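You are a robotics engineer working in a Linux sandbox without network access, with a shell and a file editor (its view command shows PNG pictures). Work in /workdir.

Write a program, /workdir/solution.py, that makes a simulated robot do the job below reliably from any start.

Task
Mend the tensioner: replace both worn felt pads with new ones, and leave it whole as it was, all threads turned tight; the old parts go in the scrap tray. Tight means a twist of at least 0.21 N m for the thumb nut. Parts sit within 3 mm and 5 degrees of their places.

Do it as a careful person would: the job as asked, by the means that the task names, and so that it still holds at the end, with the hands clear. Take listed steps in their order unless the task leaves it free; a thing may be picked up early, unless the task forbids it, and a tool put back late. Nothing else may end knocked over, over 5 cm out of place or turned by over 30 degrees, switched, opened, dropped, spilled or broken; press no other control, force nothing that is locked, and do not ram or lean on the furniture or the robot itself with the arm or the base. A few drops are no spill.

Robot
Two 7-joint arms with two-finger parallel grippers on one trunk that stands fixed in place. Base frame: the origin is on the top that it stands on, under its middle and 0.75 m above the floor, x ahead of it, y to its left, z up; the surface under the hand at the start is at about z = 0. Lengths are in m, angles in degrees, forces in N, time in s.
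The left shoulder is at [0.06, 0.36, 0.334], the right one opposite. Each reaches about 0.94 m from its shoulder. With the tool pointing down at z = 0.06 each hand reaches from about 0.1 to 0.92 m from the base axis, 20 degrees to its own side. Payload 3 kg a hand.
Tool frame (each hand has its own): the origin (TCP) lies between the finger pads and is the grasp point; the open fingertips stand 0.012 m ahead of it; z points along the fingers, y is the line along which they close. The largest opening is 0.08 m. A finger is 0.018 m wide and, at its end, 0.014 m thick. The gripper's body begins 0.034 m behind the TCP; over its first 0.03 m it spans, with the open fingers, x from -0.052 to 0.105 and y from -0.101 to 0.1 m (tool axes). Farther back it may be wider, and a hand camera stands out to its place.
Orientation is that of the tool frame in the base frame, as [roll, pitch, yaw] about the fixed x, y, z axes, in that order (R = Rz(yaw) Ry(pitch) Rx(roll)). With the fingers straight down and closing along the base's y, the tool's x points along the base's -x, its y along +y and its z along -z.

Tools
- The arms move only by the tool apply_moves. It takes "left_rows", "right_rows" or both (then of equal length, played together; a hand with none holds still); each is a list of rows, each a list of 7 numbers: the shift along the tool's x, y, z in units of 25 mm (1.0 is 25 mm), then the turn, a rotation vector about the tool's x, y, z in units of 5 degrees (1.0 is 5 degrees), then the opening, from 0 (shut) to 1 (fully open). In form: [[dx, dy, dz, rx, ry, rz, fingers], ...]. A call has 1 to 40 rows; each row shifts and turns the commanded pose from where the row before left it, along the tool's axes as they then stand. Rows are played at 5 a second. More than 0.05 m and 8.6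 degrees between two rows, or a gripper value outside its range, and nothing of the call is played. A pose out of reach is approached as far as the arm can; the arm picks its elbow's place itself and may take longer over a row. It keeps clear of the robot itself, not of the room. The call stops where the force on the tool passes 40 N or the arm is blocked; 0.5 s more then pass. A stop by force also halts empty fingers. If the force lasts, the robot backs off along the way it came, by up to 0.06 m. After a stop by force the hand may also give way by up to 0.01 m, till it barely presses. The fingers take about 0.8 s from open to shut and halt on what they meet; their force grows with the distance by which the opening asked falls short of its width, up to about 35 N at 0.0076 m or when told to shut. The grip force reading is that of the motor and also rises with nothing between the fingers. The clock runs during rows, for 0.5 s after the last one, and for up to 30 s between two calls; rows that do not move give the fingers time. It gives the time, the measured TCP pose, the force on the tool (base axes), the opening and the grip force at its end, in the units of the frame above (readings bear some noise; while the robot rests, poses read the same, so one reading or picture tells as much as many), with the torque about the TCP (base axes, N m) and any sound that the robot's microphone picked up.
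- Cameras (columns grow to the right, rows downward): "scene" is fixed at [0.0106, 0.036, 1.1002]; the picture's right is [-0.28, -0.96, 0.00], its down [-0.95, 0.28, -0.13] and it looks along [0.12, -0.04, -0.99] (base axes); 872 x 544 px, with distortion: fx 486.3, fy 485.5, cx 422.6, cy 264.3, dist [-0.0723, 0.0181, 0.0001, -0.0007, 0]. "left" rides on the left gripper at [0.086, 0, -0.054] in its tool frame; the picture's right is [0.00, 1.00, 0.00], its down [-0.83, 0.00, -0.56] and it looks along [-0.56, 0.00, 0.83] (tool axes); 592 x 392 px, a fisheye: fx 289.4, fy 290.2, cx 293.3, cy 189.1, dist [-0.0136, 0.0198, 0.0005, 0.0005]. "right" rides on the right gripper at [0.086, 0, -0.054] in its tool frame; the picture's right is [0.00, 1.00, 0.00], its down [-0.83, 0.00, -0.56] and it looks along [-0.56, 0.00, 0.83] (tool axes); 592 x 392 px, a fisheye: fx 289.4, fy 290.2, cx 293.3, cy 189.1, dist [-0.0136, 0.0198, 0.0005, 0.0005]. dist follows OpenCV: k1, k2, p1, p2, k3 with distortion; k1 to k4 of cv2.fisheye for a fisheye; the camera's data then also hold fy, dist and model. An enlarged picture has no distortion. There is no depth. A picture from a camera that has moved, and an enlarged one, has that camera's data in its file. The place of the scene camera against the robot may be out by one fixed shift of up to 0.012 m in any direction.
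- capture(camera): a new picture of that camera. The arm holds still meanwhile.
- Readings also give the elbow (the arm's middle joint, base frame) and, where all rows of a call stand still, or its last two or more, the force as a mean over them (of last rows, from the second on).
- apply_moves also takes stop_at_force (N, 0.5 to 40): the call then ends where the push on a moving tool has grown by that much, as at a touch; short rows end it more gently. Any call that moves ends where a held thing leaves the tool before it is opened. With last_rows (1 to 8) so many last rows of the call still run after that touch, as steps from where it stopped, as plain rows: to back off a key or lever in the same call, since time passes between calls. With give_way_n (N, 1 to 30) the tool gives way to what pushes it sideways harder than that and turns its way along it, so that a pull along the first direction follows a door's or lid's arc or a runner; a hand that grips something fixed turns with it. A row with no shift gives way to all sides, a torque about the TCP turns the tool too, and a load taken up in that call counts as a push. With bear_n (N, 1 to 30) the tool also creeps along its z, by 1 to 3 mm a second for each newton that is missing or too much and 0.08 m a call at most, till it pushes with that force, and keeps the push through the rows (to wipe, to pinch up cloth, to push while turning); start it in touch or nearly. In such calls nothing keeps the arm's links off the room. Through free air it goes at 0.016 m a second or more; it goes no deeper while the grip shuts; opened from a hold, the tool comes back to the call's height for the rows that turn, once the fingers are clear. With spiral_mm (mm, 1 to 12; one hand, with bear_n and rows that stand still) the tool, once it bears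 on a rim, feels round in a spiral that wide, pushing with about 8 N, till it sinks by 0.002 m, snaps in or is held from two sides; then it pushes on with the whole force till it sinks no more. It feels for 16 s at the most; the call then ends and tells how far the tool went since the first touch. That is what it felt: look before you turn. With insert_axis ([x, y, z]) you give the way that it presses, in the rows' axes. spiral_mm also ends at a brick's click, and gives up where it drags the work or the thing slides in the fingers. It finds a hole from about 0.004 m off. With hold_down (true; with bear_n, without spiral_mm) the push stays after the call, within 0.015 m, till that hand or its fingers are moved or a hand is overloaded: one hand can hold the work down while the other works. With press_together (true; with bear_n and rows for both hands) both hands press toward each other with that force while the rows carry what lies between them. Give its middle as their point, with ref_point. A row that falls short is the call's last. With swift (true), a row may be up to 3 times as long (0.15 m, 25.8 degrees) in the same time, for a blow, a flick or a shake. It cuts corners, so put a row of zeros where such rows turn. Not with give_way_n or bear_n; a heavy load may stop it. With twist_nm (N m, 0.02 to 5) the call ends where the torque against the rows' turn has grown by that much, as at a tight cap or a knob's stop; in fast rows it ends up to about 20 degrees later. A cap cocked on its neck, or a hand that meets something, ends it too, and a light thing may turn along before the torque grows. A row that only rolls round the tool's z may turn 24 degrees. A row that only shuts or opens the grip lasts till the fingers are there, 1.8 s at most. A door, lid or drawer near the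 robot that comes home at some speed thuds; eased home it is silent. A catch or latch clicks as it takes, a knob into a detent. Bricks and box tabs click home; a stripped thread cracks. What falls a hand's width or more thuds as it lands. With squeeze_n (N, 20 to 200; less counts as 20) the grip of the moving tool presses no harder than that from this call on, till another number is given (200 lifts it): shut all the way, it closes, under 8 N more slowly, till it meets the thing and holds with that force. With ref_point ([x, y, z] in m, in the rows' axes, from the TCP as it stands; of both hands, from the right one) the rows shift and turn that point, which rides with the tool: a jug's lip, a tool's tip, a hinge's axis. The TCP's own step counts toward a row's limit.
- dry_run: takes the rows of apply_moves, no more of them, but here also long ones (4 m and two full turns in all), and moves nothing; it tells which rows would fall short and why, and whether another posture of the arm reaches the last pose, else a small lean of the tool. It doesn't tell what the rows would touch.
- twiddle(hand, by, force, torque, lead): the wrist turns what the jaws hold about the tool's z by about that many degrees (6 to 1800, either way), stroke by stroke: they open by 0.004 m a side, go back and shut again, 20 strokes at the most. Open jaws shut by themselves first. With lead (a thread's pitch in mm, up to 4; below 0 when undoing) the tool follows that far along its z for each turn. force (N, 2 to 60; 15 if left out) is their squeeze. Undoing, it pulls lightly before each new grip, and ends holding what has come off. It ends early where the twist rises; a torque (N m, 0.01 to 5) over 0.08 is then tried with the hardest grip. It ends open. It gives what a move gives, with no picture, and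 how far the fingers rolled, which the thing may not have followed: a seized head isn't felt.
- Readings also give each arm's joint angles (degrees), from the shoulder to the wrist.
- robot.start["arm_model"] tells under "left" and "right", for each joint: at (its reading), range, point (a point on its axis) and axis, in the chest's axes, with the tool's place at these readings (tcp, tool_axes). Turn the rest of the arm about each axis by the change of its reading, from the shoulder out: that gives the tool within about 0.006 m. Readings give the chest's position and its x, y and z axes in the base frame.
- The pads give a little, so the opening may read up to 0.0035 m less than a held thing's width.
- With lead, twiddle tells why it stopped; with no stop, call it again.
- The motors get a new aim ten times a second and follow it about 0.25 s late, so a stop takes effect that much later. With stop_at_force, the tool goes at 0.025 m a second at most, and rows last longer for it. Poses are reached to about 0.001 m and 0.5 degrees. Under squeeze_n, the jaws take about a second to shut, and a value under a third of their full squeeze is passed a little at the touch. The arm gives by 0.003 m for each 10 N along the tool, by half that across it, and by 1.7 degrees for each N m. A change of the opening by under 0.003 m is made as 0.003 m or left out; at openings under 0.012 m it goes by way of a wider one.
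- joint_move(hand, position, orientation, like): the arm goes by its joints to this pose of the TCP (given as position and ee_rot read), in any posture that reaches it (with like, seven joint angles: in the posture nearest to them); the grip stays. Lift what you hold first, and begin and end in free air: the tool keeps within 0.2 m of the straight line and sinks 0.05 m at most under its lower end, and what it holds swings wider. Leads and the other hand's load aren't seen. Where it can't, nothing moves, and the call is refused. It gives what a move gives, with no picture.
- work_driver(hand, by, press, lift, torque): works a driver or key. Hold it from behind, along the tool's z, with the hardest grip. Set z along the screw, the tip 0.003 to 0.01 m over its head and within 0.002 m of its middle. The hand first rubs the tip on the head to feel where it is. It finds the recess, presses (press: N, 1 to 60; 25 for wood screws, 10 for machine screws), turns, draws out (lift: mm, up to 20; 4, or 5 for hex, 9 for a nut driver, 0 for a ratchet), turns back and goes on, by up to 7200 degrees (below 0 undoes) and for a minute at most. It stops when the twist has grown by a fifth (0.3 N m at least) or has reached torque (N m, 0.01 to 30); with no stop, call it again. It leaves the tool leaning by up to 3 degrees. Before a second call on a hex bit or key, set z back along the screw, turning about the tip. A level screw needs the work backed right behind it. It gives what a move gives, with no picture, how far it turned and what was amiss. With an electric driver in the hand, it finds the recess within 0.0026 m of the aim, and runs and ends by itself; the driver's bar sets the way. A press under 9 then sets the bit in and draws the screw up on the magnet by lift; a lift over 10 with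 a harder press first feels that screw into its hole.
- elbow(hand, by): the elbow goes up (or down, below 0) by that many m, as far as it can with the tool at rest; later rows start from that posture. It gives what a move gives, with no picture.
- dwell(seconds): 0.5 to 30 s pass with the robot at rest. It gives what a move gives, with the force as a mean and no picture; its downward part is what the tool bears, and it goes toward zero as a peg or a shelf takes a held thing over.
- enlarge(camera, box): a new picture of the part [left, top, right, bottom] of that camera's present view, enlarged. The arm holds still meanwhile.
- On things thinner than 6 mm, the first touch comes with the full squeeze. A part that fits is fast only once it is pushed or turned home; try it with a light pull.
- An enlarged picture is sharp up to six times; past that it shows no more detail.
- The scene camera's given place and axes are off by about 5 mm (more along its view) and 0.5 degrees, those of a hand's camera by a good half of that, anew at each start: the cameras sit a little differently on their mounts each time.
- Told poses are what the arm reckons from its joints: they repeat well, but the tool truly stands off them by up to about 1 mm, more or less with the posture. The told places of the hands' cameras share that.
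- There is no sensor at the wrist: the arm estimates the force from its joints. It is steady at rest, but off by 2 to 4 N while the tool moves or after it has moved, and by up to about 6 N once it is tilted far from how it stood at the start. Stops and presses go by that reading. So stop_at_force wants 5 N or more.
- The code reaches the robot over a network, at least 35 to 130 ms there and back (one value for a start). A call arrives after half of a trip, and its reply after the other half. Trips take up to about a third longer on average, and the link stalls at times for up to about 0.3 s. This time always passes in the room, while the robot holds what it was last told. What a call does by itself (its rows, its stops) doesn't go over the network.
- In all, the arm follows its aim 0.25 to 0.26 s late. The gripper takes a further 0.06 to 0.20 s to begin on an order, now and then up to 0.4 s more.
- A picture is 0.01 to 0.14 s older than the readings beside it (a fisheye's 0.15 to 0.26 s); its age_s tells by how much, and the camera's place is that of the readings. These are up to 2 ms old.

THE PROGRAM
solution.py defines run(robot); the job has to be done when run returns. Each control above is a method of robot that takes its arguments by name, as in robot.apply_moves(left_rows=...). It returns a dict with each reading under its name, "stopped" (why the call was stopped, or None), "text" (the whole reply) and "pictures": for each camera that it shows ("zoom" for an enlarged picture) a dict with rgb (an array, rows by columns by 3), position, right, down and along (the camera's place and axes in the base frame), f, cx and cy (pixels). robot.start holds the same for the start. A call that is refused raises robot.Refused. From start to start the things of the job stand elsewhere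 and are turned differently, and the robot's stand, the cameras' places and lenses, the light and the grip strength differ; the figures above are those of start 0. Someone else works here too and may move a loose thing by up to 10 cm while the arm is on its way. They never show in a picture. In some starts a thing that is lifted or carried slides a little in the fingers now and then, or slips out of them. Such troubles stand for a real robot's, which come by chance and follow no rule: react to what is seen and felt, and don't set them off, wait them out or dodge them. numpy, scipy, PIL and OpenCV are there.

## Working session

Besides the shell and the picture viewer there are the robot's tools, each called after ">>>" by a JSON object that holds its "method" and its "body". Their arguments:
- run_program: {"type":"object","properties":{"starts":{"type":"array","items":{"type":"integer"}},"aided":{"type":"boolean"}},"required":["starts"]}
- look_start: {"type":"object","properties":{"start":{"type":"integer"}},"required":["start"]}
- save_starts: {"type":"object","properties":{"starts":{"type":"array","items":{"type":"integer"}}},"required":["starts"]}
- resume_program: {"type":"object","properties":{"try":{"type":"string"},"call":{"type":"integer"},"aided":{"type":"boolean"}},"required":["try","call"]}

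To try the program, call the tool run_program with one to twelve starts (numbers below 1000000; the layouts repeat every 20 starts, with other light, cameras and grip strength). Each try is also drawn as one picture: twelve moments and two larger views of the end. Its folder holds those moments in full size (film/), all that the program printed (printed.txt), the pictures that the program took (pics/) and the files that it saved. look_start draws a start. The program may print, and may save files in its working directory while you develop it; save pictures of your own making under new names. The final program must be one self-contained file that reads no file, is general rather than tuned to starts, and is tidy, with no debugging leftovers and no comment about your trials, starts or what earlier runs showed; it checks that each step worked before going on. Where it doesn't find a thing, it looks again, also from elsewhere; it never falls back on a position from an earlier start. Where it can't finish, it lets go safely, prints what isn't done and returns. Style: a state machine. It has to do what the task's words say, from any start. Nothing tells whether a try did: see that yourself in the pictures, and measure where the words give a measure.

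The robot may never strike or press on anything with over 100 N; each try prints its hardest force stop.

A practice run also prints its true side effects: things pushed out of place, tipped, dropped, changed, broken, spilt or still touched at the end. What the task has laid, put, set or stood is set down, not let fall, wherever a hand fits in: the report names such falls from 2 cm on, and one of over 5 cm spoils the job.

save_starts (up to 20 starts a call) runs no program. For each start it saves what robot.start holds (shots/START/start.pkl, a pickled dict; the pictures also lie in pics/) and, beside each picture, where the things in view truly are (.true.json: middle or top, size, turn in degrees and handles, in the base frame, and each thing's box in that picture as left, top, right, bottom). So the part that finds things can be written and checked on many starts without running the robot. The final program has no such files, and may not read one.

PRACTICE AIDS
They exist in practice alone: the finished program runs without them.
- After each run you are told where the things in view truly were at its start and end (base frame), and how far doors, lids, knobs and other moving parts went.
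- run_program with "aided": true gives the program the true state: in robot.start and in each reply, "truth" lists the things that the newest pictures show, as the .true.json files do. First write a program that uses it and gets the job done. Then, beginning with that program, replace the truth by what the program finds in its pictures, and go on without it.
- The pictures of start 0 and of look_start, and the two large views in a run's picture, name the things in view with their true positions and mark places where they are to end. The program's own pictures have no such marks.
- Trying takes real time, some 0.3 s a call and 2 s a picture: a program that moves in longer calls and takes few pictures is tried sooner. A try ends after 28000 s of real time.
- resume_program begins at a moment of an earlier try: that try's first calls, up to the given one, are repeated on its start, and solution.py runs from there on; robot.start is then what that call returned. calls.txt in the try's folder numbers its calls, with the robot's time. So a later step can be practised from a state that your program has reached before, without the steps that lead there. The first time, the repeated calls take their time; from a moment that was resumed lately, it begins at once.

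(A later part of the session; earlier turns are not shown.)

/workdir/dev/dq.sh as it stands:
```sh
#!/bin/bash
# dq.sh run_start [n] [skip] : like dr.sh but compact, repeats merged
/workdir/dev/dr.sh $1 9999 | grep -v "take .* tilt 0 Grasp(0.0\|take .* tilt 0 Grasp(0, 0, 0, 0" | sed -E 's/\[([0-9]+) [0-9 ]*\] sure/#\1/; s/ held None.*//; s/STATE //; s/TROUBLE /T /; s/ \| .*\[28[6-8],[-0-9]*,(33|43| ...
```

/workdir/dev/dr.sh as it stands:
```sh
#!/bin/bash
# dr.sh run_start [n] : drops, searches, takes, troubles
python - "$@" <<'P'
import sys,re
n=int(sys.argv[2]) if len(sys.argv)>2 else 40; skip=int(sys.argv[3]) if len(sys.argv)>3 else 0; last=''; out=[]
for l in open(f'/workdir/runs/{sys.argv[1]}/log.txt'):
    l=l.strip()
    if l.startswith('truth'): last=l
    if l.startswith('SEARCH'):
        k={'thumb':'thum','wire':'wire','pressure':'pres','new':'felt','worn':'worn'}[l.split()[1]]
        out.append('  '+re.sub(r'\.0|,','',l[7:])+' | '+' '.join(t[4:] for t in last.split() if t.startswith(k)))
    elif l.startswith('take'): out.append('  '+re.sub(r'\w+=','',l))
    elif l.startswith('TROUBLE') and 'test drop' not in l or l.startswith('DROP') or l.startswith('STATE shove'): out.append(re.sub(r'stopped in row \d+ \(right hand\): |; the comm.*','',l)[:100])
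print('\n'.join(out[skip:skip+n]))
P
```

>>> {"method": "run_program", "body": {"starts": [741,743,747,750,753,756,758,762], "aided": true}}

```text
start 741: the program ran to its end; ended at 1617 s after 1120 calls; force stops 1, the hardest at 40 N; side effects: none; picture: runs/063_start741/film.png
truly, at the start (base frame, m): felt pad middle [0.374, 0.242, 0.005], turned 108.0 degrees; felt pad middle [0.207, 0.12, 0.005], turned -106.0 degrees; pressure plate middle [0.287, -0.02, 0.052], turned -90.0 degrees; wire guard middle [0.287, -0.02, 0.06], turned -90.0 degrees; thumb nut middle [0.287, 0.012, 0.072], turned -90.0 degrees; thumb nut middle [0.287, -0.052, 0.072], turned -90.0 degrees; worn felt pad middle [0.287, -0.02, 0.033], turned -90.0 degrees; worn felt pad middle [0.287, -0.02, 0.043], turned -90.0 degrees; scrap tray top [0.307, -0.31, 0.004], turned -90.0 degrees; leaflet middle [0.566, 0.032, 0.133], turned -87.0 degrees; scrap tray middle [0.307, -0.31, 0.014], turned -90.0 degrees; stock carton middle [0.647, -0.54, 0.05], turned -87.0 degrees
truly, at the end (base frame, m): felt pad middle [0.287, -0.02, 0.043], turned 90.0 degrees; pressure plate middle [0.287, -0.02, 0.052], turned -90.0 degrees; wire guard middle [0.287, -0.02, 0.06], turned -90.0 degrees; thumb nut middle [0.287, -0.052, 0.072], turned -117.0 degrees; thumb nut middle [0.287, 0.012, 0.072], turned -132.0 degrees; worn felt pad middle [0.302, -0.333, 0.009], turned -180.0 degrees; worn felt pad middle [0.32, -0.288, 0.009], turned 179.0 degrees; scrap tray top [0.307, -0.31, 0.004], turned -90.0 degrees; scrap tray middle [0.307, -0.31, 0.014], turned -90.0 degrees; leaflet middle [0.566, 0.032, 0.133], turned -87.0 degrees
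A thumb nut is tight, at 0.42 N m.
A thumb nut is tight, at 0.43 N m.
The tensioner is mended.

start 743: the program ran to its end; ended at 1979 s after 1349 calls; force stops 1, the hardest at 40 N; side effects: wt worn1 was dropped, not set down; picture: runs/063_start743/film.png
truly, at the start (base frame, m): felt pad middle [0.119, 0.167, 0.005], turned -85.0 degrees; felt pad middle [0.403, 0.154, 0.005], turned -73.0 degrees; pressure plate middle [0.287, -0.02, 0.052], turned -90.0 degrees; wire guard middle [0.287, -0.02, 0.06], turned -90.0 degrees; thumb nut middle [0.287, 0.012, 0.072], turned -90.0 degrees; thumb nut middle [0.287, -0.052, 0.072], turned -90.0 degrees; worn felt pad middle [0.287, -0.02, 0.033], turned -90.0 degrees; worn felt pad middle [0.287, -0.02, 0.043], turned -90.0 degrees; scrap tray top [0.307, -0.31, 0.004], turned -90.0 degrees; leaflet middle [0.589, -0.108, 0.133], turned -80.0 degrees; stock carton middle [0.647, -0.54, 0.05], turned -87.0 degrees; scrap tray middle [0.307, -0.31, 0.014], turned -90.0 degrees
truly, at the end (base frame, m): felt pad middle [0.119, 0.167, 0.005], turned -85.0 degrees; felt pad middle [0.403, 0.154, 0.005], turned -73.0 degrees; pressure plate middle [0.257, 0.153, 0.004], turned -180.0 degrees; wire guard middle [0.299, 0.27, 0.004], turned -91.0 degrees; thumb nut middle [0.153, -0.006, 0.008], turned 72.0 degrees; thumb nut middle [0.345, -0.165, 0.008], turned 25.0 degrees; worn felt pad middle [0.288, -0.02, 0.033], turned -90.0 degrees; worn felt pad middle [0.215, -0.034, 0.005], turned -91.0 degrees; scrap tray top [0.307, -0.31, 0.004], turned -90.0 degrees; leaflet middle [0.589, -0.108, 0.133], turned -80.0 degrees; scrap tray middle [0.307, -0.31, 0.014], turned -90.0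 degrees
Not finished. On the studs: nothing; thumb nuts: off and off; worn pads in the tray: 0 of 2.

start 747: the program ran to its end; ended at 1653 s after 1067 calls; force stops 1, the hardest at 40 N; side effects: none; picture: runs/063_start747/film.png
truly, at the start (base frame, m): felt pad middle [0.122, 0.163, 0.005], turned 136.0 degrees; felt pad middle [0.304, 0.252, 0.005], turned -143.0 degrees; pressure plate middle [0.237, 0.08, 0.052], turned -90.0 degrees; wire guard middle [0.237, 0.08, 0.06], turned -90.0 degrees; thumb nut middle [0.237, 0.112, 0.072], turned -90.0 degrees; thumb nut middle [0.237, 0.048, 0.072], turned -90.0 degrees; worn felt pad middle [0.237, 0.08, 0.033], turned -90.0 degrees; worn felt pad middle [0.237, 0.08, 0.043], turned -90.0 degrees; scrap tray top [0.257, -0.21, 0.004], turned -90.0 degrees; leaflet middle [0.5, 0.136, 0.133], turned -91.0 degrees; scrap tray middle [0.257, -0.21, 0.014], turned -90.0 degrees; stock carton middle [0.597, -0.44, 0.05], turned -87.0 degrees
truly, at the end (base frame, m): felt pad middle [0.237, 0.081, 0.033], turned 90.0 degrees; felt pad middle [0.237, 0.079, 0.043], turned -90.0 degrees; pressure plate middle [0.237, 0.08, 0.052], turned -90.0 degrees; wire guard middle [0.237, 0.079, 0.06], turned 90.0 degrees; thumb nut middle [0.237, 0.048, 0.072], turned -112.0 degrees; thumb nut middle [0.237, 0.112, 0.072], turned -115.0 degrees; worn felt pad middle [0.263, -0.232, 0.009], turned 1.0 degrees; worn felt pad middle [0.258, -0.189, 0.009], turned -179.0 degrees; scrap tray top [0.257, -0.21, 0.004], turned -90.0 degrees; scrap tray middle [0.257, -0.21, 0.014], turned -90.0 degrees
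A thumb nut is tight, at 0.50 N m.
A thumb nut is tight, at 0.37 N m.
The tensioner is mended.

start 750: the program ran to its end; ended at 2508 s after 1741 calls; force stops 1, the hardest at 40 N; side effects: none; picture: runs/063_start750/film.png
truly, at the start (base frame, m): felt pad middle [0.225, 0.305, 0.005], turned 159.0 degrees; felt pad middle [0.353, 0.158, 0.005], turned 137.0 degrees; pressure plate middle [0.287, -0.02, 0.052], turned -90.0 degrees; wire guard middle [0.287, -0.02, 0.06], turned -90.0 degrees; thumb nut middle [0.287, 0.012, 0.072], turned -90.0 degrees; thumb nut middle [0.287, -0.052, 0.072], turned -90.0 degrees; worn felt pad middle [0.287, -0.02, 0.033], turned -90.0 degrees; worn felt pad middle [0.287, -0.02, 0.043], turned -90.0 degrees; scrap tray top [0.307, -0.31, 0.004], turned -90.0 degrees; leaflet middle [0.572, -0.074, 0.133], turned -92.0 degrees; scrap tray middle [0.307, -0.31, 0.014], turned -90.0 degrees; stock carton middle [0.647, -0.54, 0.05], turned -87.0 degrees
truly, at the end (base frame, m): felt pad middle [0.287, -0.02, 0.033], turned 90.0 degrees; wire guard middle [0.287, -0.02, 0.06], turned -90.0 degrees; thumb nut middle [0.287, -0.052, 0.072], turned -107.0 degrees; thumb nut middle [0.386, -0.061, 0.02], turned 133.0 degrees; worn felt pad middle [0.316, -0.328, 0.009], turned -179.0 degrees; worn felt pad middle [0.321, -0.286, 0.009], turned -1.0 degrees; scrap tray top [0.307, -0.307, 0.004], turned -90.0 degrees; leaflet middle [0.572, -0.074, 0.133], turned -92.0 degrees; scrap tray middle [0.307, -0.307, 0.014], turned -90.0 degrees
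A thumb nut is tight, at 0.45 N m.
Not finished. On the studs: new pad, new pad, pressure plate, wire guard; thumb nuts: tight and off; worn pads in the tray: 2 of 2.

start 753: the program ran to its end; ended at 2578 s after 2438 calls; force stops 0; side effects: wt nut1 on the floor; picture: runs/063_start753/film.png
truly, at the start (base frame, m): felt pad middle [0.232, 0.227, 0.005], turned -18.0 degrees; felt pad middle [0.175, -0.013, 0.005], turned 21.0 degrees; pressure plate middle [0.287, 0.08, 0.052], turned -90.0 degrees; wire guard middle [0.287, 0.08, 0.06], turned -90.0 degrees; thumb nut middle [0.287, 0.112, 0.072], turned -90.0 degrees; thumb nut middle [0.287, 0.048, 0.072], turned -90.0 degrees; worn felt pad middle [0.287, 0.08, 0.033], turned -90.0 degrees; worn felt pad middle [0.287, 0.08, 0.043], turned -90.0 degrees; scrap tray top [0.307, -0.21, 0.004], turned -90.0 degrees; leaflet middle [0.56, 0.108, 0.133], turned -71.0 degrees; stock carton middle [0.647, -0.44, 0.05], turned -87.0 degrees; scrap tray middle [0.307, -0.21, 0.014], turned -90.0 degrees
truly, at the end (base frame, m): felt pad middle [0.287, 0.081, 0.043], turned -90.0 degrees; felt pad middle [0.287, 0.08, 0.033], turned 90.0 degrees; pressure plate middle [0.287, 0.08, 0.052], turned -90.0 degrees; wire guard middle [0.287, 0.08, 0.06], turned -90.0 degrees; thumb nut middle [0.287, 0.048, 0.072], turned -111.0 degrees; thumb nut middle [-0.966, 0.179, -0.735], turned -4.0 degrees; worn felt pad middle [0.32, -0.187, 0.009], turned 0.0 degrees; worn felt pad middle [0.306, -0.231, 0.009], turned 0.0 degrees; scrap tray top [0.307, -0.21, 0.004], turned -90.0 degrees
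A thumb nut is tight, at 0.40 N m.
The thumb nut is nowhere on the bench.
Not finished. On the studs: new pad, new pad, pressure plate, wire guard; thumb nuts: tight and off; worn pads in the tray: 2 of 2.

start 756: the program ran to its end; ended at 1901 s after 1311 calls; force stops 0; side effects: none; picture: runs/063_start756/film.png
truly, at the start (base frame, m): felt pad middle [0.198, 0.196, 0.005], turned 173.0 degrees; felt pad middle [0.33, 0.219, 0.005], turned -30.0 degrees; pressure plate middle [0.287, -0.02, 0.052], turned -90.0 degrees; wire guard middle [0.287, -0.02, 0.06], turned -90.0 degrees; thumb nut middle [0.287, 0.012, 0.072], turned -90.0 degrees; thumb nut middle [0.287, -0.052, 0.072], turned -90.0 degrees; worn felt pad middle [0.287, -0.02, 0.033], turned -90.0 degrees; worn felt pad middle [0.287, -0.02, 0.043], turned -90.0 degrees; scrap tray top [0.307, -0.31, 0.004], turned -90.0 degrees; leaflet middle [0.574, -0.11, 0.133], turned -92.0 degrees; stock carton middle [0.647, -0.54, 0.05], turned -87.0 degrees; scrap tray middle [0.307, -0.31, 0.014], turned -90.0 degrees
truly, at the end (base frame, m): felt pad middle [0.287, -0.02, 0.033], turned 90.0 degrees; felt pad middle [0.287, -0.02, 0.043], turned -90.0 degrees; pressure plate middle [0.288, -0.02, 0.052], turned -90.0 degrees; wire guard middle [0.288, -0.019, 0.06], turned -90.0 degrees; thumb nut middle [0.287, -0.052, 0.072], turned -13.0 degrees; thumb nut middle [0.287, 0.012, 0.072], turned -133.0 degrees; worn felt pad middle [0.316, -0.287, 0.019], turned -180.0 degrees; worn felt pad middle [0.317, -0.309, 0.009], turned -90.0 degrees; scrap tray top [0.307, -0.31, 0.004], turned -90.0 degrees; leaflet middle [0.574, -0.11, 0.133], turned -92.0 degrees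; scrap tray middle [0.307, -0.31, 0.014], turned -90.0 degrees
A thumb nut is tight, at 0.41 N m.
A thumb nut is tight, at 0.34 N m.
The tensioner is mended.

start 758: the program ran to its end; ended at 3097 s after 2337 calls; force stops 2, the hardest at 40 N; side effects: none; picture: runs/063_start758/film.png
truly, at the start (base frame, m): felt pad middle [0.143, -0.04, 0.005], turned -96.0 degrees; felt pad middle [0.233, 0.226, 0.005], turned -165.0 degrees; wire guard middle [0.287, 0.03, 0.06], turned -90.0 degrees; thumb nut middle [0.287, 0.062, 0.072], turned -90.0 degrees; thumb nut middle [0.287, -0.002, 0.072], turned -90.0 degrees; worn felt pad middle [0.287, 0.03, 0.033], turned -90.0 degrees; worn felt pad middle [0.287, 0.03, 0.043], turned -90.0 degrees; scrap tray top [0.307, -0.26, 0.004], turned -90.0 degrees; leaflet middle [0.605, -0.018, 0.133], turned -96.0 degrees; stock carton middle [0.647, -0.49, 0.05], turned -87.0 degrees; scrap tray middle [0.307, -0.26, 0.014], turned -90.0 degrees
truly, at the end (base frame, m): felt pad middle [0.287, 0.029, 0.033], turned -90.0 degrees; felt pad middle [0.287, 0.03, 0.043], turned -90.0 degrees; pressure plate middle [0.287, 0.03, 0.052], turned -90.0 degrees; wire guard middle [0.287, 0.03, 0.06], turned -90.0 degrees; thumb nut middle [0.287, -0.002, 0.072], turned -111.0 degrees; thumb nut middle [0.318, -0.01, 0.027], turned 15.0 degrees; worn felt pad middle [0.317, -0.274, 0.023], turned 79.0 degrees; worn felt pad middle [0.327, -0.237, 0.021], turned -180.0 degrees; scrap tray top [0.307, -0.26, 0.004], turned -90.0 degrees
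A thumb nut is tight, at 0.38 N m.
Not finished. On the studs: new pad, new pad, pressure plate, wire guard; thumb nuts: to undo and off; worn pads in the tray: 2 of 2.

start 762: the program ran to its end; ended at 1899 s after 1322 calls; force stops 0; side effects: none; picture: runs/063_start762/film.png
truly, at the start (base frame, m): felt pad middle [0.188, 0.248, 0.005], turned -31.0 degrees; felt pad middle [0.382, 0.24, 0.005], turned 130.0 degrees; pressure plate middle [0.287, 0.08, 0.052], turned -90.0 degrees; wire guard middle [0.287, 0.08, 0.06], turned -90.0 degrees; thumb nut middle [0.287, 0.112, 0.072], turned -90.0 degrees; thumb nut middle [0.287, 0.048, 0.072], turned -90.0 degrees; worn felt pad middle [0.287, 0.08, 0.033], turned -90.0 degrees; worn felt pad middle [0.287, 0.08, 0.043], turned -90.0 degrees; scrap tray top [0.307, -0.21, 0.004], turned -90.0 degrees; leaflet middle [0.54, 0.002, 0.133], turned -88.0 degrees; scrap tray middle [0.307, -0.21, 0.014], turned -90.0 degrees
truly, at the end (base frame, m): felt pad middle [0.287, 0.081, 0.033], turned -90.0 degrees; felt pad middle [0.287, 0.08, 0.043], turned -90.0 degrees; pressure plate middle [0.287, 0.08, 0.052], turned -90.0 degrees; wire guard middle [0.288, 0.08, 0.06], turned -90.0 degrees; thumb nut middle [0.287, 0.048, 0.072], turned -107.0 degrees; thumb nut middle [0.287, 0.112, 0.072], turned 163.0 degrees; worn felt pad middle [0.305, -0.231, 0.009], turned 0.0 degrees; worn felt pad middle [0.319, -0.187, 0.009], turned 0.0 degrees; scrap tray top [0.307, -0.21, 0.004], turned -90.0 degrees; scrap tray middle [0.307, -0.21, 0.014], turned -90.0 degrees; leaflet middle [0.54, 0.002, 0.133], turned -88.0 degrees
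A thumb nut is tight, at 0.45 N m.
A thumb nut is tight, at 0.50 N m.
The tensioner is mended.
```

```bash
cd /workdir; dev/dq.sh 063_start743 200 | tail -62
```

```text
shove call 665 t1018
  take wire guard tilt 0 Grasp(-0.012, 15, 10, 0, 0, 0.016)
shove call 688 t1063
  thumb nut #697 0.61 [153 -5 8] tilt 3 bearing 39 | [153,-6,8]/72.0/0 [188,-54,8]/25.0/0
shove call 713 t1088
  take thumb nut tilt 0 Grasp(0, 0, 0, 30, 0, 0.016)
shove call 742 t1131
T lift_off 750 the fingers met something over the worn pad
  worn pad #759 0.61 [288 -20 33] tilt 179 bearing -90 | [288,-20,33]/-90.0/0 [265,-38,26]/-92.0/90
shove call 775 t1167
T lift_off 783 the fingers met something over the worn pad
  worn pad #792 0.61 [288 -20 33] tilt 2 bearing 90 | [288,-20,33]/-90.0/0 [265,-38,26]/-92.0/90
shove call 808 t1214
T lift_off 816 the fingers met something over the worn pad
  worn pad #825 0.63 [288 -20 33] tilt 3 bearing -90 | [288,-20,33]/-90.0/0 [265,-38,26]/-92.0/90
shove call 841 t1260
T lift_off 849 the fingers met something over the worn pad
  worn pad #858 0.62 [288 -20 33] tilt 3 bearing 89 | [288,-20,33]/-90.0/0 [265,-38,26]/-92.0/90
shove call 874 t1306
T lift_off 882 the fingers met something over the worn pad
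  worn pad #891 0.62 [288 -20 33] tilt 3 bearing 90 | [288,-20,33]/-90.0/0 [266,-38,26]/-91.0/90
shove call 907 t1351
T lift_off 915 the fingers met something over the worn pad
  worn pad #924 0.60 [288 -20 33] tilt 177 bearing 90 | [288,-20,33]/-90.0/0 [266,-38,26]/-91.0/90
shove call 940 t1397
T lift_off 948 the fingers met something over the worn pad
  worn pad #957 0.63 [288 -20 33] tilt 178 bearing -90 | [288,-20,33]/-90.0/0 [266,-38,26]/-91.0/90
shove call 973 t1443
T lift_off 982 the fingers met something over the worn pad
  worn pad #991 0.64 [288 -20 33] tilt 177 bearing 90 | [288,-20,33]/-90.0/0 [266,-37,26]/-91.0/90
shove call 1007 t1490
T lift_off 1015 the fingers met something over the worn pad
  worn pad #1024 0.63 [288 -20 33] tilt 178 bearing -90 | [288,-20,33]/-90.0/0 [266,-37,26]/-91.0/90
shove call 1040 t1536
T lift_off 1048 the fingers met something over the worn pad
  worn pad #1057 0.63 [288 -20 33] tilt 3 bearing 90 | [288,-20,33]/-90.0/0 [266,-37,26]/-91.0/90
shove call 1073 t1582
T lift_off 1081 the fingers met something over the worn pad
  worn pad #1090 0.60 [288 -20 33] tilt 177 bearing -90 | [288,-20,33]/-90.0/0 [266,-37,26]/-91.0/90
shove call 1106 t1628
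T lift_off 1115 the fingers met something over the worn pad
  worn pad #1124 0.62 [288 -20 33] tilt 3 bearing -90 | [288,-20,33]/-90.0/0 [266,-36,26]/-91.0/90
shove call 1140 t1674
T lift_off 1148 the fingers met something over the worn pad
  worn pad #1157 0.62 [288 -20 33] tilt 2 bearing -90 | [288,-20,33]/-90.0/0 [266,-36,26]/-91.0/90
shove call 1173 t1720
T lift_off 1181 the fingers met something over the worn pad
  worn pad #1190 0.62 [288 -20 33] tilt 3 bearing 90 | [288,-20,33]/-90.0/0 [266,-36,26]/-91.0/90
shove call 1206 t1765
T lift_off 1215 the fingers met something over the worn pad
  worn pad #1224 0.62 [288 -20 33] tilt 2 bearing -90 | [288,-20,33]/-90.0/0 [266,-35,26]/-91.0/90
shove call 1240 t1814
T lift_off 1248 the fingers met something over the worn pad
  worn pad #1257 0.62 [288 -20 33] tilt 2 bearing -91 | [288,-20,33]/-90.0/0 [266,-35,26]/-91.0/90
shove call 1273 t1859
T lift_off 1281 the fingers met something over the worn pad
  worn pad #1290 0.62 [288 -20 33] tilt 178 bearing -90 | [288,-20,33]/-90.0/0 [266,-35,26]/-91.0/90
shove call 1306 t1906
T lift_off 1314 the fingers met something over the worn pad
  worn pad #1323 0.62 [288 -20 33] tilt 2 bearing 90 | [288,-20,33]/-90.0/0 [266,-35,26]/-91.0/90
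shove call 1339 t1952
T lift_off 1347 the fingers met something over the worn pad
```

```bash
cd /workdir; dev/dq.sh 063_start743 200 | head -40 | tail -24; grep "^STATE" runs/063_start743/log.txt | awk '$4>=440 && $4<=790 {printf "%s %s; ",$2,$4}'; sed -n '/def clear_the_way/,/def give_up/p' dev/src/50_job.py | head -3;  cat dev/src/27_locate.py | sed -n 1,164p
```

```text
T fetch 410 the fingers did not shut on the wire guard
  wire guard #419 0.60 [219 -5 11] tilt 9 bearing 110 | [219,-6,11]/-70.0/170
  take wire guard tilt 9 Grasp(-0.024, 30, 30, 0, -0.002, 0.016)
T fetch 441 the fingers did not shut on the wire guard
  wire guard #450 0.62 [215 -9 11] tilt 172 bearing -66 | [214,-10,11]/-66.0/171
  take wire guard tilt 8 Grasp(-0.024, 0, 19, 0, -0.004, 0.016)
T fetch 471 the fingers did not shut on the wire guard
  wire guard #480 0.49 [203 -17 5] tilt 178 bearing -66 | [203,-17,4]/-65.0/180
DROP pressure plate 510 far 20 side 6
  pressure plate #521 0.46 [120 -16 16] tilt 133 bearing -117 | [112,-9,13]/-116.0/31
  pressure plate #541 0.62 [113 -9 14] tilt 31 bearing 64 | [112,-9,13]/-116.0/31
  take pressure plate tilt 31 Grasp(0, -30, 0, 180, 0.005, 0.016)
T fetch 563 the fingers did not shut on the pressure plate
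  pressure plate #572 0.65 [123 -1 18] tilt 86 bearing -146 | [114,-9,18]/-146.0/90
  take pressure plate tilt 0 Grasp(0, 15, 0, 0, 0, 0.016)
  pressure plate #606 0.67 [258 153 5] tilt 177 bearing 0 | [257,153,4]/-180.0/180
DROP worn pad 638 far 15 side -8
  worn pad #649 0.64 [266 -38 26] tilt 90 bearing -92 | [288,-20,33]/-90.0/0 [265,-39,26]/-92.0/90
shove call 665 t1018
  take wire guard tilt 0 Grasp(-0.012, 15, 10, 0, 0, 0.016)
shove call 688 t1063
  thumb nut #697 0.61 [153 -5 8] tilt 3 bearing 39 | [153,-6,8]/72.0/0 [188,-54,8]/25.0/0
shove call 713 t1088
  take thumb nut tilt 0 Grasp(0, 0, 0, 30, 0, 0.016)
recover 441; decide 446; search 446; decide 466; fetch 466; recover 471; decide 476; search 476; decide 496; lift_off 496; recover 512; decide 517; search 517; decide 557; fetch 557; recover 563; decide 568; search 568; decide 588; fetch 588; decide 596; set_aside 596; decide 602; search 602; decide 622; lift_off 622; recover 640; decide 645; search 645; decide 665; fetch 665; shove 665; clear_the_way 665; fetch 665; decide 678; set_aside 678; decide 688; fetch 688; shove 688; clear_the_way 688; fetch 688; decide 693; search 693; decide 713; fetch 713; shove 713; clear_the_way 713; fetch 713; decide 718; fetch 718; decide 731; set_aside 731; decide 742; fetch 742; shove 742; clear_the_way 742; lift_off 742; recover 750; decide 755; search 755; decide 775; fetch 775; shove 775; clear_the_way 775; lift_off 775; recover 783; decide 788; search 788;     def clear_the_way(self):
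        """Remove what keeps the hand from a part: its loose neighbours, or else the top of the tensioner."""
        part, self.tried = self.sought, []
# ---------------------------------------------------------------------------------------------
# Seeing a part that has fallen, however it lies
# ---------------------------------------------------------------------------------------------

def wire_frame(kind):
    """Points and tangents along all of a part's edges, and the normals of the two faces at each."""
    edges = []
    if kind is NUT:
        circles = [(0, -0.0004, 0.015, 1, 20), (0, 0.0004 + NUT.boss - NUT.height, 0.015, -1, 20), (0, 0, 0.0042, 1, 8),
                   (0, -NUT.height, 0.008, -1, 12), (0, -NUT.height, 0.0046, -1, 8)]
    else:
        circles = [(x, z, HOLE_RADIUS, face, 6)
                   for x in (-STUD_OFFSET, STUD_OFFSET) for z, face in ((0, 1), (-kind.height, -1))]
        half, axes = kind.size / 2, np.eye(3)
        for (axis, count), one, other in product(((0, 9), (1, 4), (2, 1)), (-1, 1), (-1, 1)):
            one, other = one * axes[axis - 1], other * axes[axis - 2]
            edges += [((along * axes[axis] + one + other - UP) * half, axes[axis], one, other)
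                      for along in np.linspace(-1, 1, 2 * count + 1)[1::2]]
    for x, z, radius, face, count in circles:
        edges += [(point, tangent, face * UP, np.cross(tangent, UP) if radius > 0.01 else face * UP)
                  for point, tangent in zip(*arc(x, z, radius, 0, 360, count))]
    return np.float32(edges).transpose(1, 0, 2)


def flesh(kind):
    """Points spread through a part's body."""
    if kind is NUT:
        return np.vstack([arc(0, z, 0.011, 0, 360, 6)[0] for z in (-0.002, -0.009)])
    half = np.array([kind.length / 2 - 0.004, kind.width / 2 - 0.004, 0.0])
    return lattice(np.linspace(-1, 1, 6), (-1, 1), [0]) * half + kind.middle


def edge_maps(view):
    """For each of eight directions, how clear an edge runs that way through each pixel."""
    red, green, blue = np.log(view.rgb + 12).transpose(2, 0, 1)
    shades = np.stack([green, 1.5 * (red - green), blue - green], -1)
    du, dv = (cv2.Sobel(shades, -1, *order) / 8 for order in ((1, 0), (0, 1)))
    doubled = ((du + 1j * dv) ** 2).sum(-1)
    size, across = np.sqrt(np.abs(doubled)), np.angle(doubled) / 2
    v, u = np.indices(size.shape, np.float32)
    beside = [cv2.remap(size, u + side * np.cos(across), v + side * np.sin(across), cv2.INTER_LINEAR)
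              for side in (-1, 1)]
    worth = (size >= np.maximum(*beside)) * size ** 2 / (size ** 2 + 0.03 ** 2)
    return np.stack([worth * np.sin(across - k * np.pi / 8) ** 8 for k in range(8)], -1).astype(np.float32)


class Search:
    """Finds the pose of a part near a spot from several pictures, by breeding ever better guesses."""
    CELL, RADIUS, TOP = 0.003, 0.15, 0.12
    SURE, CERTAIN = 0.45, 0.55

    def __init__(self, views, kind, spot, room):
        self.views, self.kind, self.room, self.random = views, kind, room, np.random.default_rng(0)
        self.edges = [edge_maps(view) for view in views]
        xs, ys = (np.arange(middle - self.RADIUS, middle + self.RADIUS, self.CELL) for middle in spot[:2])
        self.cells = lattice(xs, ys, np.arange(self.CELL / 2, self.TOP, self.CELL)).reshape(len(xs), len(ys), -1, 3)
        votes = np.zeros(self.cells.shape[:3])
        for view in views:
            red, blue, told = plan_view(view, self.cells)
            votes += told * (1.0 * has_colour(kind.colour, red, blue) - 1.5 * has_colour('mat', red, blue))
        votes[room.is_solid(self.cells)] = 0
        self.filled = np.pad(np.clip(votes / max(2, len(views) - 1), 0, 1), 1)

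    def colour_score(self, places, turns):
        points = flesh(self.kind)
        if self.kind is PLATE:      # only the face that is uppermost has its colour; the others mirror the mat
            up = turns[:, None, 2]
            uppermost = (np.abs(up) == np.abs(up[..., 1:]).max(-1, keepdims=True))
            points = np.where(uppermost, PLATE.middle + np.sign(up) * PLATE.size / 2, points)
        points = points @ turns.transpose(0, 2, 1) + places[:, None]
        index = np.rint((points - self.cells[0, 0, 0]) / self.CELL).astype(int) + 1
        return self.filled[tuple(np.clip(index, 0, np.array(self.filled.shape) - 1).transpose(2, 0, 1))].mean(1)

    def footing_score(self, places, turns, slack):
        """Less than 1 for guesses that float, and much less for those that sink into what is under them."""
        gaps = self.room.gaps_under(skin(self.kind) @ turns.transpose(0, 2, 1) + places[:, None]).min(1)
        floating = np.interp(gaps - slack, (0.001, 0.002, 0.012, 0.03), (1, 0.85, 0.85, 0.6))
        return floating * np.exp(-(np.minimum(0, gaps + slack) / 0.003) ** 2)

    def edge_score(self, places, turns, maps):
        """How well the edges that show of each guess lie on those of the better pictures."""
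        points, tangents, one, other = wire_frame(self.kind)[:, None] @ np.float32(turns).transpose(0, 2, 1)
        points, scores = points + np.float32(places)[:, None], []
        if self.kind is PLATE:
            one, other = (normals * (normals[..., 2:] > 0.6) for normals in (one, other))
        for view, edges in zip(self.views, maps):
            sight = np.float32(view.camera.p) - points
            sight /= np.linalg.norm(sight, axis=-1, keepdims=True)
            seen = np.maximum((sight * one).sum(-1), (sight * other).sum(-1)) > 0.15
            pixels = view.project(points)
            along = view.project(points + 0.001 * tangents) - pixels
            way = np.rint(np.arctan2(along[..., 1], along[..., 0]) * 8 / np.pi).astype(int) % 8
            inside = view.shows(pixels)
            u, v = (np.rint(pixels).astype(int) * inside[..., None]).transpose(2, 0, 1)
            scores.append((edges[v, u, way] * inside * seen).sum(1) / (seen.sum(1) + 1))
        return np.sort(scores, axis=0)[-3:].mean(0)

    def first_guesses(self, count):
        """Poses round the cells that have the part's colour: level, upside down, or anyhow."""
        weights = self.filled[1:-1, 1:-1, 1:-1].ravel() ** 4 + 1e-12
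        middles = self.cells.reshape(-1, 3)[self.random.choice(len(weights), count, p=weights / weights.sum())]
        angles = self.random.uniform(-180, 180, (count, 3))
        angles[:, :2] *= [1, 0.3] * self.random.choice([0, 0.2, 1], (count, 1))
        angles[:, 0] += self.random.choice([0, 90, 180], count, p=[0.4, 0.2, 0.4])
        turns = turn('xyz', angles)
        return middles + self.random.normal(0, self.CELL / 2, (count, 3)) - turns @ self.kind.middle, turns

    def run(self):
        """The best pose, and how sure it is. Guesses that lie face up, on edge and face down breed apart."""
        places, turns = self.first_guesses(300_000)
        best = np.argsort(-self.colour_score(places, turns) + self.random.uniform(0, 0.2, len(places)))[:15_000]
        places, turns, middle = places[best], turns[best], self.kind.middle
        for blur, parents in ((4, 200), (3, 100), (2.5, 50), (2, 30), (1.5, 15), (1.2, 8), (1, 4), (1, 2)):
            maps = [np.minimum(1, cv2.GaussianBlur(edges, (0, 0), blur) * 2.5 * blur) for edges in self.edges]
            scores = self.edge_score(places, turns, maps) * (0.5 + 0.5 * self.colour_score(places, turns))
            scores *= self.footing_score(places, turns, 0.0008 * blur)
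            order = np.argsort(-scores)
            pose, sureness = Frame(places[order[0]], turns[order[0]]), float(scores[order[0]])
            faces = np.digitize(turns[order, 2, 2], (-0.7, 0.7))
            order = np.resize(np.concatenate([order[faces == face][:parents] for face in range(3)]), 3600)
            noise = self.random.normal(0, 1, (len(order), 6)) * self.random.uniform(0, 0.0007 * blur, (len(order), 1))
            noise[:3 * parents] = 0
            middles = places[order] + turns[order] @ middle + noise[:, :3]
            swing = 2 * noise[:, 3:] / [self.kind.width, self.kind.length, self.kind.length]
            turns = turns[order] @ Rotation.from_rotvec(swing).as_matrix()
            places = middles - turns @ middle
        return pose, sureness


def at_rest(kind, pose):
    """The part in a pose that was found, made level and laid on the mat if it nearly is."""
    part = Part(kind, pose)
    if kind is not NUT and part.tilt > 90:      # bars are alike on both faces
        part = part.turned_over
    slope = wrap(0, part.tilt, 180)
    if abs(part.tilt - slope) > (12 if kind is NUT else 3.5):
        return part
    part = Part.lying(kind, part.middle, -90 if kind is NUT else part.bearing, slope)
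    return Part(kind, part.pose.at_height(kind.height)) if abs(part.pose.p[2] - kind.height) < 0.003 else part


def resembles(views, part):
    """Whether the pictures agree that a part is of its kind. Pads differ only by the groove."""
    kind, verdicts = part.kind, []
    if part.lies_on_mat and not any(is_there(view, kind, snap_level(view, kind, part.pose, 0.003)) for view in views):
        return False
    for view, pose in product(views, (part.pose, part.turned_over.pose)):
        eye = pose.inverse().apply(view.camera.p)
        if kind.soft and eye[2] > 0.4 * np.linalg.norm(eye) and view.shows(view.project(pose.apply(skin(kind)))).all():
            verdicts.append(is_grooved(top_colours(view, kind, pose)) == kind.grooved)
    return np.mean(verdicts or [True]) >= 0.5


def make_out(views, kind, spot, room):
    """The likeliest part of a kind near a spot. Other things like it are passed over."""
    for _ in range(3):
        pose, sureness = Search(views, kind, spot, room).run()
        part = at_rest(kind, pose)
        if sureness < Search.SURE or resembles(views, part):
            return replace(part, sureness=sureness)
        room = Room(room.bench, [*room.boxes, box_of(part)])
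    return part
```

```bash
cd /workdir; dev/dq.sh 063_start750 300 | tail -n +22 | head -34; echo =====; dev/dq.sh 063_start758 300 | tail -n +28 | head -50; cat dev/src/40_bench.py | sed -n 1,88p
```

```text
shove call 437 t740
T clear_the_way 437 the hand cannot get at the thumb nut
DROP wire guard 461 far 55 side 13
  wire guard #472 0.60 [234 -10 12] tilt 162 bearing 92 | [234,-9,12]/-87.0/19
shove call 488 t803
  wire guard #498 0.65 [224 27 6] tilt 179 bearing -90 | [223,27,4]/-89.0/0
DROP pressure plate 529 far 53 side -10
  pressure plate #540 0.70 [221 -34 11] tilt 9 bearing 94 | [221,-34,11]/-86.0/8
  take pressure plate tilt 9 Grasp(-0.024, 30, 30, 0, -0.002, 0.016)
T fetch 561 the fingers did not shut on the pressure plate
  pressure plate #570 0.69 [217 -36 11] tilt 7 bearing -78 | [216,-36,10]/-78.0/8
  take pressure plate tilt 7 Grasp(-0.024, 30, 19, 0, 0, 0.016)
T fetch 591 the fingers did not shut on the pressure plate
  pressure plate #600 0.71 [211 -40 12] tilt 18 bearing -50 | [211,-40,12]/-50.0/20
  take pressure plate tilt 18 Grasp(0, 30, 0, 180, 0, 0.016)
T fetch 624 the held thing left the tool
  pressure plate #633 0.70 [197 -42 4] tilt 2 bearing 155 | [196,-41,4]/-25.0/0
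DROP worn pad 666 far -47 side 70
  worn pad #677 0.72 [335 52 17] tilt 15 bearing -81 | [287,-20,33]/-90.0/0 [335,52,17]/-81.0/15
  take worn pad tilt 15 Grasp(0, 0, 10, 0, 0.002, 0.016)
DROP new pad 734 far 54 side -2
  new pad #745 0.67 [232 -22 13] tilt 179 bearing 91 | [225,305,5]/159.0/0 [232,-22,13]/91.0/0
  take new pad tilt 0 Grasp(0, 15, 19, 0, -0.004, 0.008)
T fetch 766 the fingers met something over the new pad
  new pad #775 0.68 [232 -22 14] tilt 1 bearing -90 | [225,305,5]/159.0/0 [232,-22,13]/91.0/0
shove call 791 t1229
  new pad #801 0.73 [232 -94 11] tilt 7 bearing -90 | [225,305,5]/159.0/0 [233,-94,11]/90.0/8
  take new pad tilt 7 Grasp(0.012, 0, 0, 0, 0.005, 0.016)
  take wire guard tilt 0 Grasp(-0.035, 0, 0, 0, 0, 0.016)
  thumb nut #1111 0.26 [275 -6 81] tilt 115 bearing 2 | [287,-52,72]/-107.0/0 [386,-61,20]/133.0/0
  thumb nut #1131 0.25 [288 -16 75] tilt 43 bearing -4 | [287,-52,72]/-107.0/0 [386,-61,20]/133.0/0
T search 1147 the thumb nut is not near where it was
shove call 1152 t1755
  thumb nut #1156 0.37 [310 -40 73] tilt 63 bearing -176 | [287,-52,72]/-107.0/0 [386,-61,20]/133.0/0
=====
T fetch 667 the fingers did not shut on the worn pad
  worn pad #676 0.62 [221 28 13] tilt 1 bearing 103 | [287,30,33]/-90.0/0 [222,28,13]/-77.0/0
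  take worn pad tilt 0 Grasp(0, 15, 10, 0, -0.004, 0.016)
T fetch 699 the fingers met something over the worn pad
  worn pad #708 0.62 [221 28 13] tilt 176 bearing 102 | [287,30,33]/-90.0/0 [222,28,13]/-77.0/0
  take worn pad tilt 4 Grasp(0, 15, -10, 0, -0.004, 0.016)
T fetch 730 the fingers met something over the worn pad
  worn pad #739 0.61 [221 28 13] tilt 177 bearing 102 | [287,30,33]/-90.0/0 [222,28,13]/-77.0/0
  take worn pad tilt 0 Grasp(0, 45, 19, 0, 0, 0.016)
  worn pad #781 0.70 [327 -237 21] tilt 165 bearing 0 | [287,30,33]/-90.0/0 [327,-237,21]/-180.0/16
DROP new pad 817 far -60 side 21
  new pad #828 0.60 [323 56 17] tilt 2 bearing 76 | [323,55,17]/-104.0/180 [233,226,5]/-165.0/0
  take new pad tilt 0 Grasp(-0.035, 0, 10, 0, -0.002, 0.016)
  new pad #867 0.47 [234 223 10] tilt 175 bearing 14 | [342,95,18]/-72.0/6 [233,226,5]/-165.0/0
   x2
  take new pad tilt 6 Grasp(0, 0, 10, 180, 0, 0.016)
T fetch 909 the fingers met something over the new pad
  new pad #920 0.67 [342 95 17] tilt 174 bearing 109 | [342,95,18]/-72.0/6 [233,226,5]/-165.0/0
  take new pad tilt 6 Grasp(0.024, -15, 0, 180, 0.002, 0.016)
T fetch 942 the fingers met something over the new pad
  new pad #951 0.69 [342 96 17] tilt 174 bearing -72 | [342,95,18]/-72.0/6 [233,226,5]/-165.0/0
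  take new pad tilt 6 Grasp(0, -15, 10, 180, 0, 0.016)
T lift_off 999 the worn pad has left the fingers
  worn pad #1008 0.61 [287 31 33] tilt 1 bearing 90 | [287,31,33]/-90.0/0 [327,-237,21]/-180.0/16
shove call 1109 t1578
  pressure plate #1119 0.66 [226 -57 4] tilt 1 bearing -91 | [227,-57,4]/-91.0/0
  thumb nut #1276 0.38 [318 -10 27] tilt 91 bearing 108 | [287,-2,72]/-111.0/0 [318,-10,27]/15.0/90
   x2
T search 1312 the thumb nut is not near where it was
shove call 1317 t1886
  thumb nut #1321 0.40 [318 -9 26] tilt 88 bearing 104 | [287,-2,72]/-111.0/0 [318,-10,27]/15.0/90
shove call 1337 t1902
  thumb nut #1341 0.37 [317 -5 27] tilt 87 bearing -74 | [287,-2,72]/-111.0/0 [318,-10,27]/15.0/90
  thumb nut #1361 0.43 [318 -10 27] tilt 93 bearing 107 | [287,-2,72]/-111.0/0 [318,-10,27]/15.0/90
   x2
  thumb nut #1413 0.41 [316 -5 26] tilt 87 bearing -77 | [287,-2,72]/-111.0/0 [318,-10,27]/15.0/90
T search 1429 the thumb nut is not near where it was
  thumb nut #1442 0.42 [316 -5 27] tilt 88 bearing -74 | [287,-2,72]/-111.0/0 [318,-10,27]/15.0/90
   x2
T search 1478 the thumb nut is not near where it was
shove call 1483 t2090
  thumb nut #1487 0.44 [318 -9 27] tilt 92 bearing 104 | [287,-2,72]/-111.0/0 [318,-10,27]/15.0/90
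   x4
T search 1571 the thumb nut is not near where it was
  thumb nut #1580 0.46 [318 -10 27] tilt 90 bearing 105 | [287,-2,72]/-111.0/0 [318,-10,27]/15.0/90
  thumb nut #1600 0.25 [286 73 78] tilt 90 bearing 91 | [287,-2,72]/-111.0/0 [318,-10,27]/15.0/90
  thumb nut #1620 0.49 [319 -10 27] tilt 92 bearing 108 | [287,-2,72]/-111.0/0 [318,-10,27]/15.0/90
  thumb nut #1640 0.41 [311 9 77] tilt 79 bearing 179 | [287,-2,72]/-111.0/0 [318,-10,27]/15.0/90
  thumb nut #1660 0.41 [318 -10 27] tilt 88 bearing 106 | [287,-2,72]/-111.0/0 [318,-10,27]/15.0/90
   x5
# ---------------------------------------------------------------------------------------------
# Room on the bench
# ---------------------------------------------------------------------------------------------

TALL = 0.28
PALM_CLEARANCE, FINGER_CLEARANCE = 0.006, 0.001
NO_LOAD = np.zeros((0, 3))
PALM = np.vstack([lattice(np.linspace(-0.027, 0.027, 5), np.linspace(-0.102, 0.102, 19), [-0.035]),
                  lattice([-0.034, 0.034], np.linspace(-0.104, 0.104, 9), [-0.06, -0.1]),
                  lattice(np.linspace(0.07, 0.105, 4), np.linspace(-0.03, 0.03, 5), [-0.041]),
                  lattice([0.05, 0.12], [-0.03, 0, 0.03], [-0.075]),
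                  lattice([-0.04, -0.052], [-0.02, 0, 0.02], [-0.044, -0.062, -0.082]),
                  *[arc(0, -back, 0.065, 0, 360, 12)[0] for back in (0.12, 0.17, 0.22, 0.29)]])


def finger_points(opening):
    """Points on the skin of the fingers, in the tool frame."""
    tip = lattice([-0.009, 0, 0.009], opening / 2 + np.array([0, 0.007, 0.014]), [FINGERTIP])
    link = lattice([-0.01, 0.01], [opening / 2], [0]) + np.array([[[0, 0.02, -0.008]], [[0, 0.032, -0.02]]])
    finger = np.vstack([tip, *link])
    return np.vstack([finger, finger * [1, -1, 1]])


def footprint(kind, grown=0.0):
    """Points over the bottom of a rectangle round a part, in the part's frame."""
    xs, ys = (np.linspace(-half, half, int(half / 0.005) + 2)
              for half in (kind.length / 2 + grown, kind.width / 2 + grown))
    return lattice(xs, ys, [-kind.height])


def skin(kind):
    """Points over a part's surface, in its own frame."""
    if kind is NUT:
        rings = (0, 0.015), (NUT.boss - NUT.height, 0.015), (-NUT.height, 0.008)
        return np.vstack([arc(0, z, radius, 0, 360, 16)[0] for z, radius in rings])
    return np.vstack([footprint(kind), footprint(kind) + kind.height * UP])


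@dataclass(frozen=True, eq=False)
class Box:
    """Something that stands on the bench, given by the middle of its top and its extent; a disc if it has no width."""
    pose: Frame
    length: float
    width: float = 0.0
    loose: bool = False

    def covers(self, points, margin=0.0):
        local = np.abs(self.pose.inverse().apply(points))
        if not self.width:
            return np.hypot(local[..., 0], local[..., 1]) < self.length / 2 + margin
        return (local[..., 0] < self.length / 2 + margin) & (local[..., 1] < self.width / 2 + margin)


CAMERA_POST = Box(Frame.level(0, 0, TALL), 0.08)
LEFT_COLUMN = Box(Frame.level(0.02, 0.36, TALL), 0.22, 0.13)
LEFT_FOOT = [Box(Frame.level(-0.015, 0.36, 0.02), 0.15, 0.185), Box(Frame.level(0.06, 0.36, 0.02, 45), 0.125, 0.125)]


def box_of(part):
    frame = Frame.level(*part.middle[:2], 0, part.bearing)
    points = (frame.inverse() @ part.pose).apply(skin(part.kind))
    return Box(frame.at_height(points[:, 2].max()), *2 * np.abs(points[:, :2]).max(0), loose=True)


def boxes_at(pose, sizes):
    return [Box((pose @ Frame.level(x, y, 0)).at_height(top), *extent) for x, y, top, *extent in sizes]


def tensioner_boxes(site, stack=MENDED_STACK, with_nuts=(True, True)):
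    """Base, its tabs, spool and pin, pedestal, the parts of the stack, and the studs or their nuts."""
    sizes = [(0, 0.0485, BASE_TOP, 0.140, 0.177), (0, 0, 0.008, 0.186, 0.030),
             (0.003, 0.094, 0.056, 0.068), (0.003, 0.094, 0.062, 0.010), (0, 0, PEDESTAL_TOP, 0.090, 0.030)]
    for kind in stack:
        sizes.append((0, 0, sizes[-1][2] + kind.height, kind.length, kind.width))
    for x, with_nut in zip((STUD_OFFSET, -STUD_OFFSET), with_nuts):
        sizes.append((x, 0, NUT_TOP + 0.004, NUT.width) if with_nut else (x, 0, STUD_TOP, 0.008))
    return boxes_at(site, sizes)


def tray_boxes(tray):
    """Floor and walls."""
    x, y = (TRAY.length - TRAY_WALL) / 2, (TRAY.width - TRAY_WALL) / 2
    return boxes_at(tray, [(0, 0, TRAY_FLOOR, TRAY.length, TRAY.width),
                           *[(side * x, 0, TRAY.height, TRAY_WALL, TRAY.width) for side in (-1, 1)],
                           *[(0, side * y, TRAY.height, TRAY.length, TRAY_WALL) for side in (-1, 1)]])


class Bench:
```

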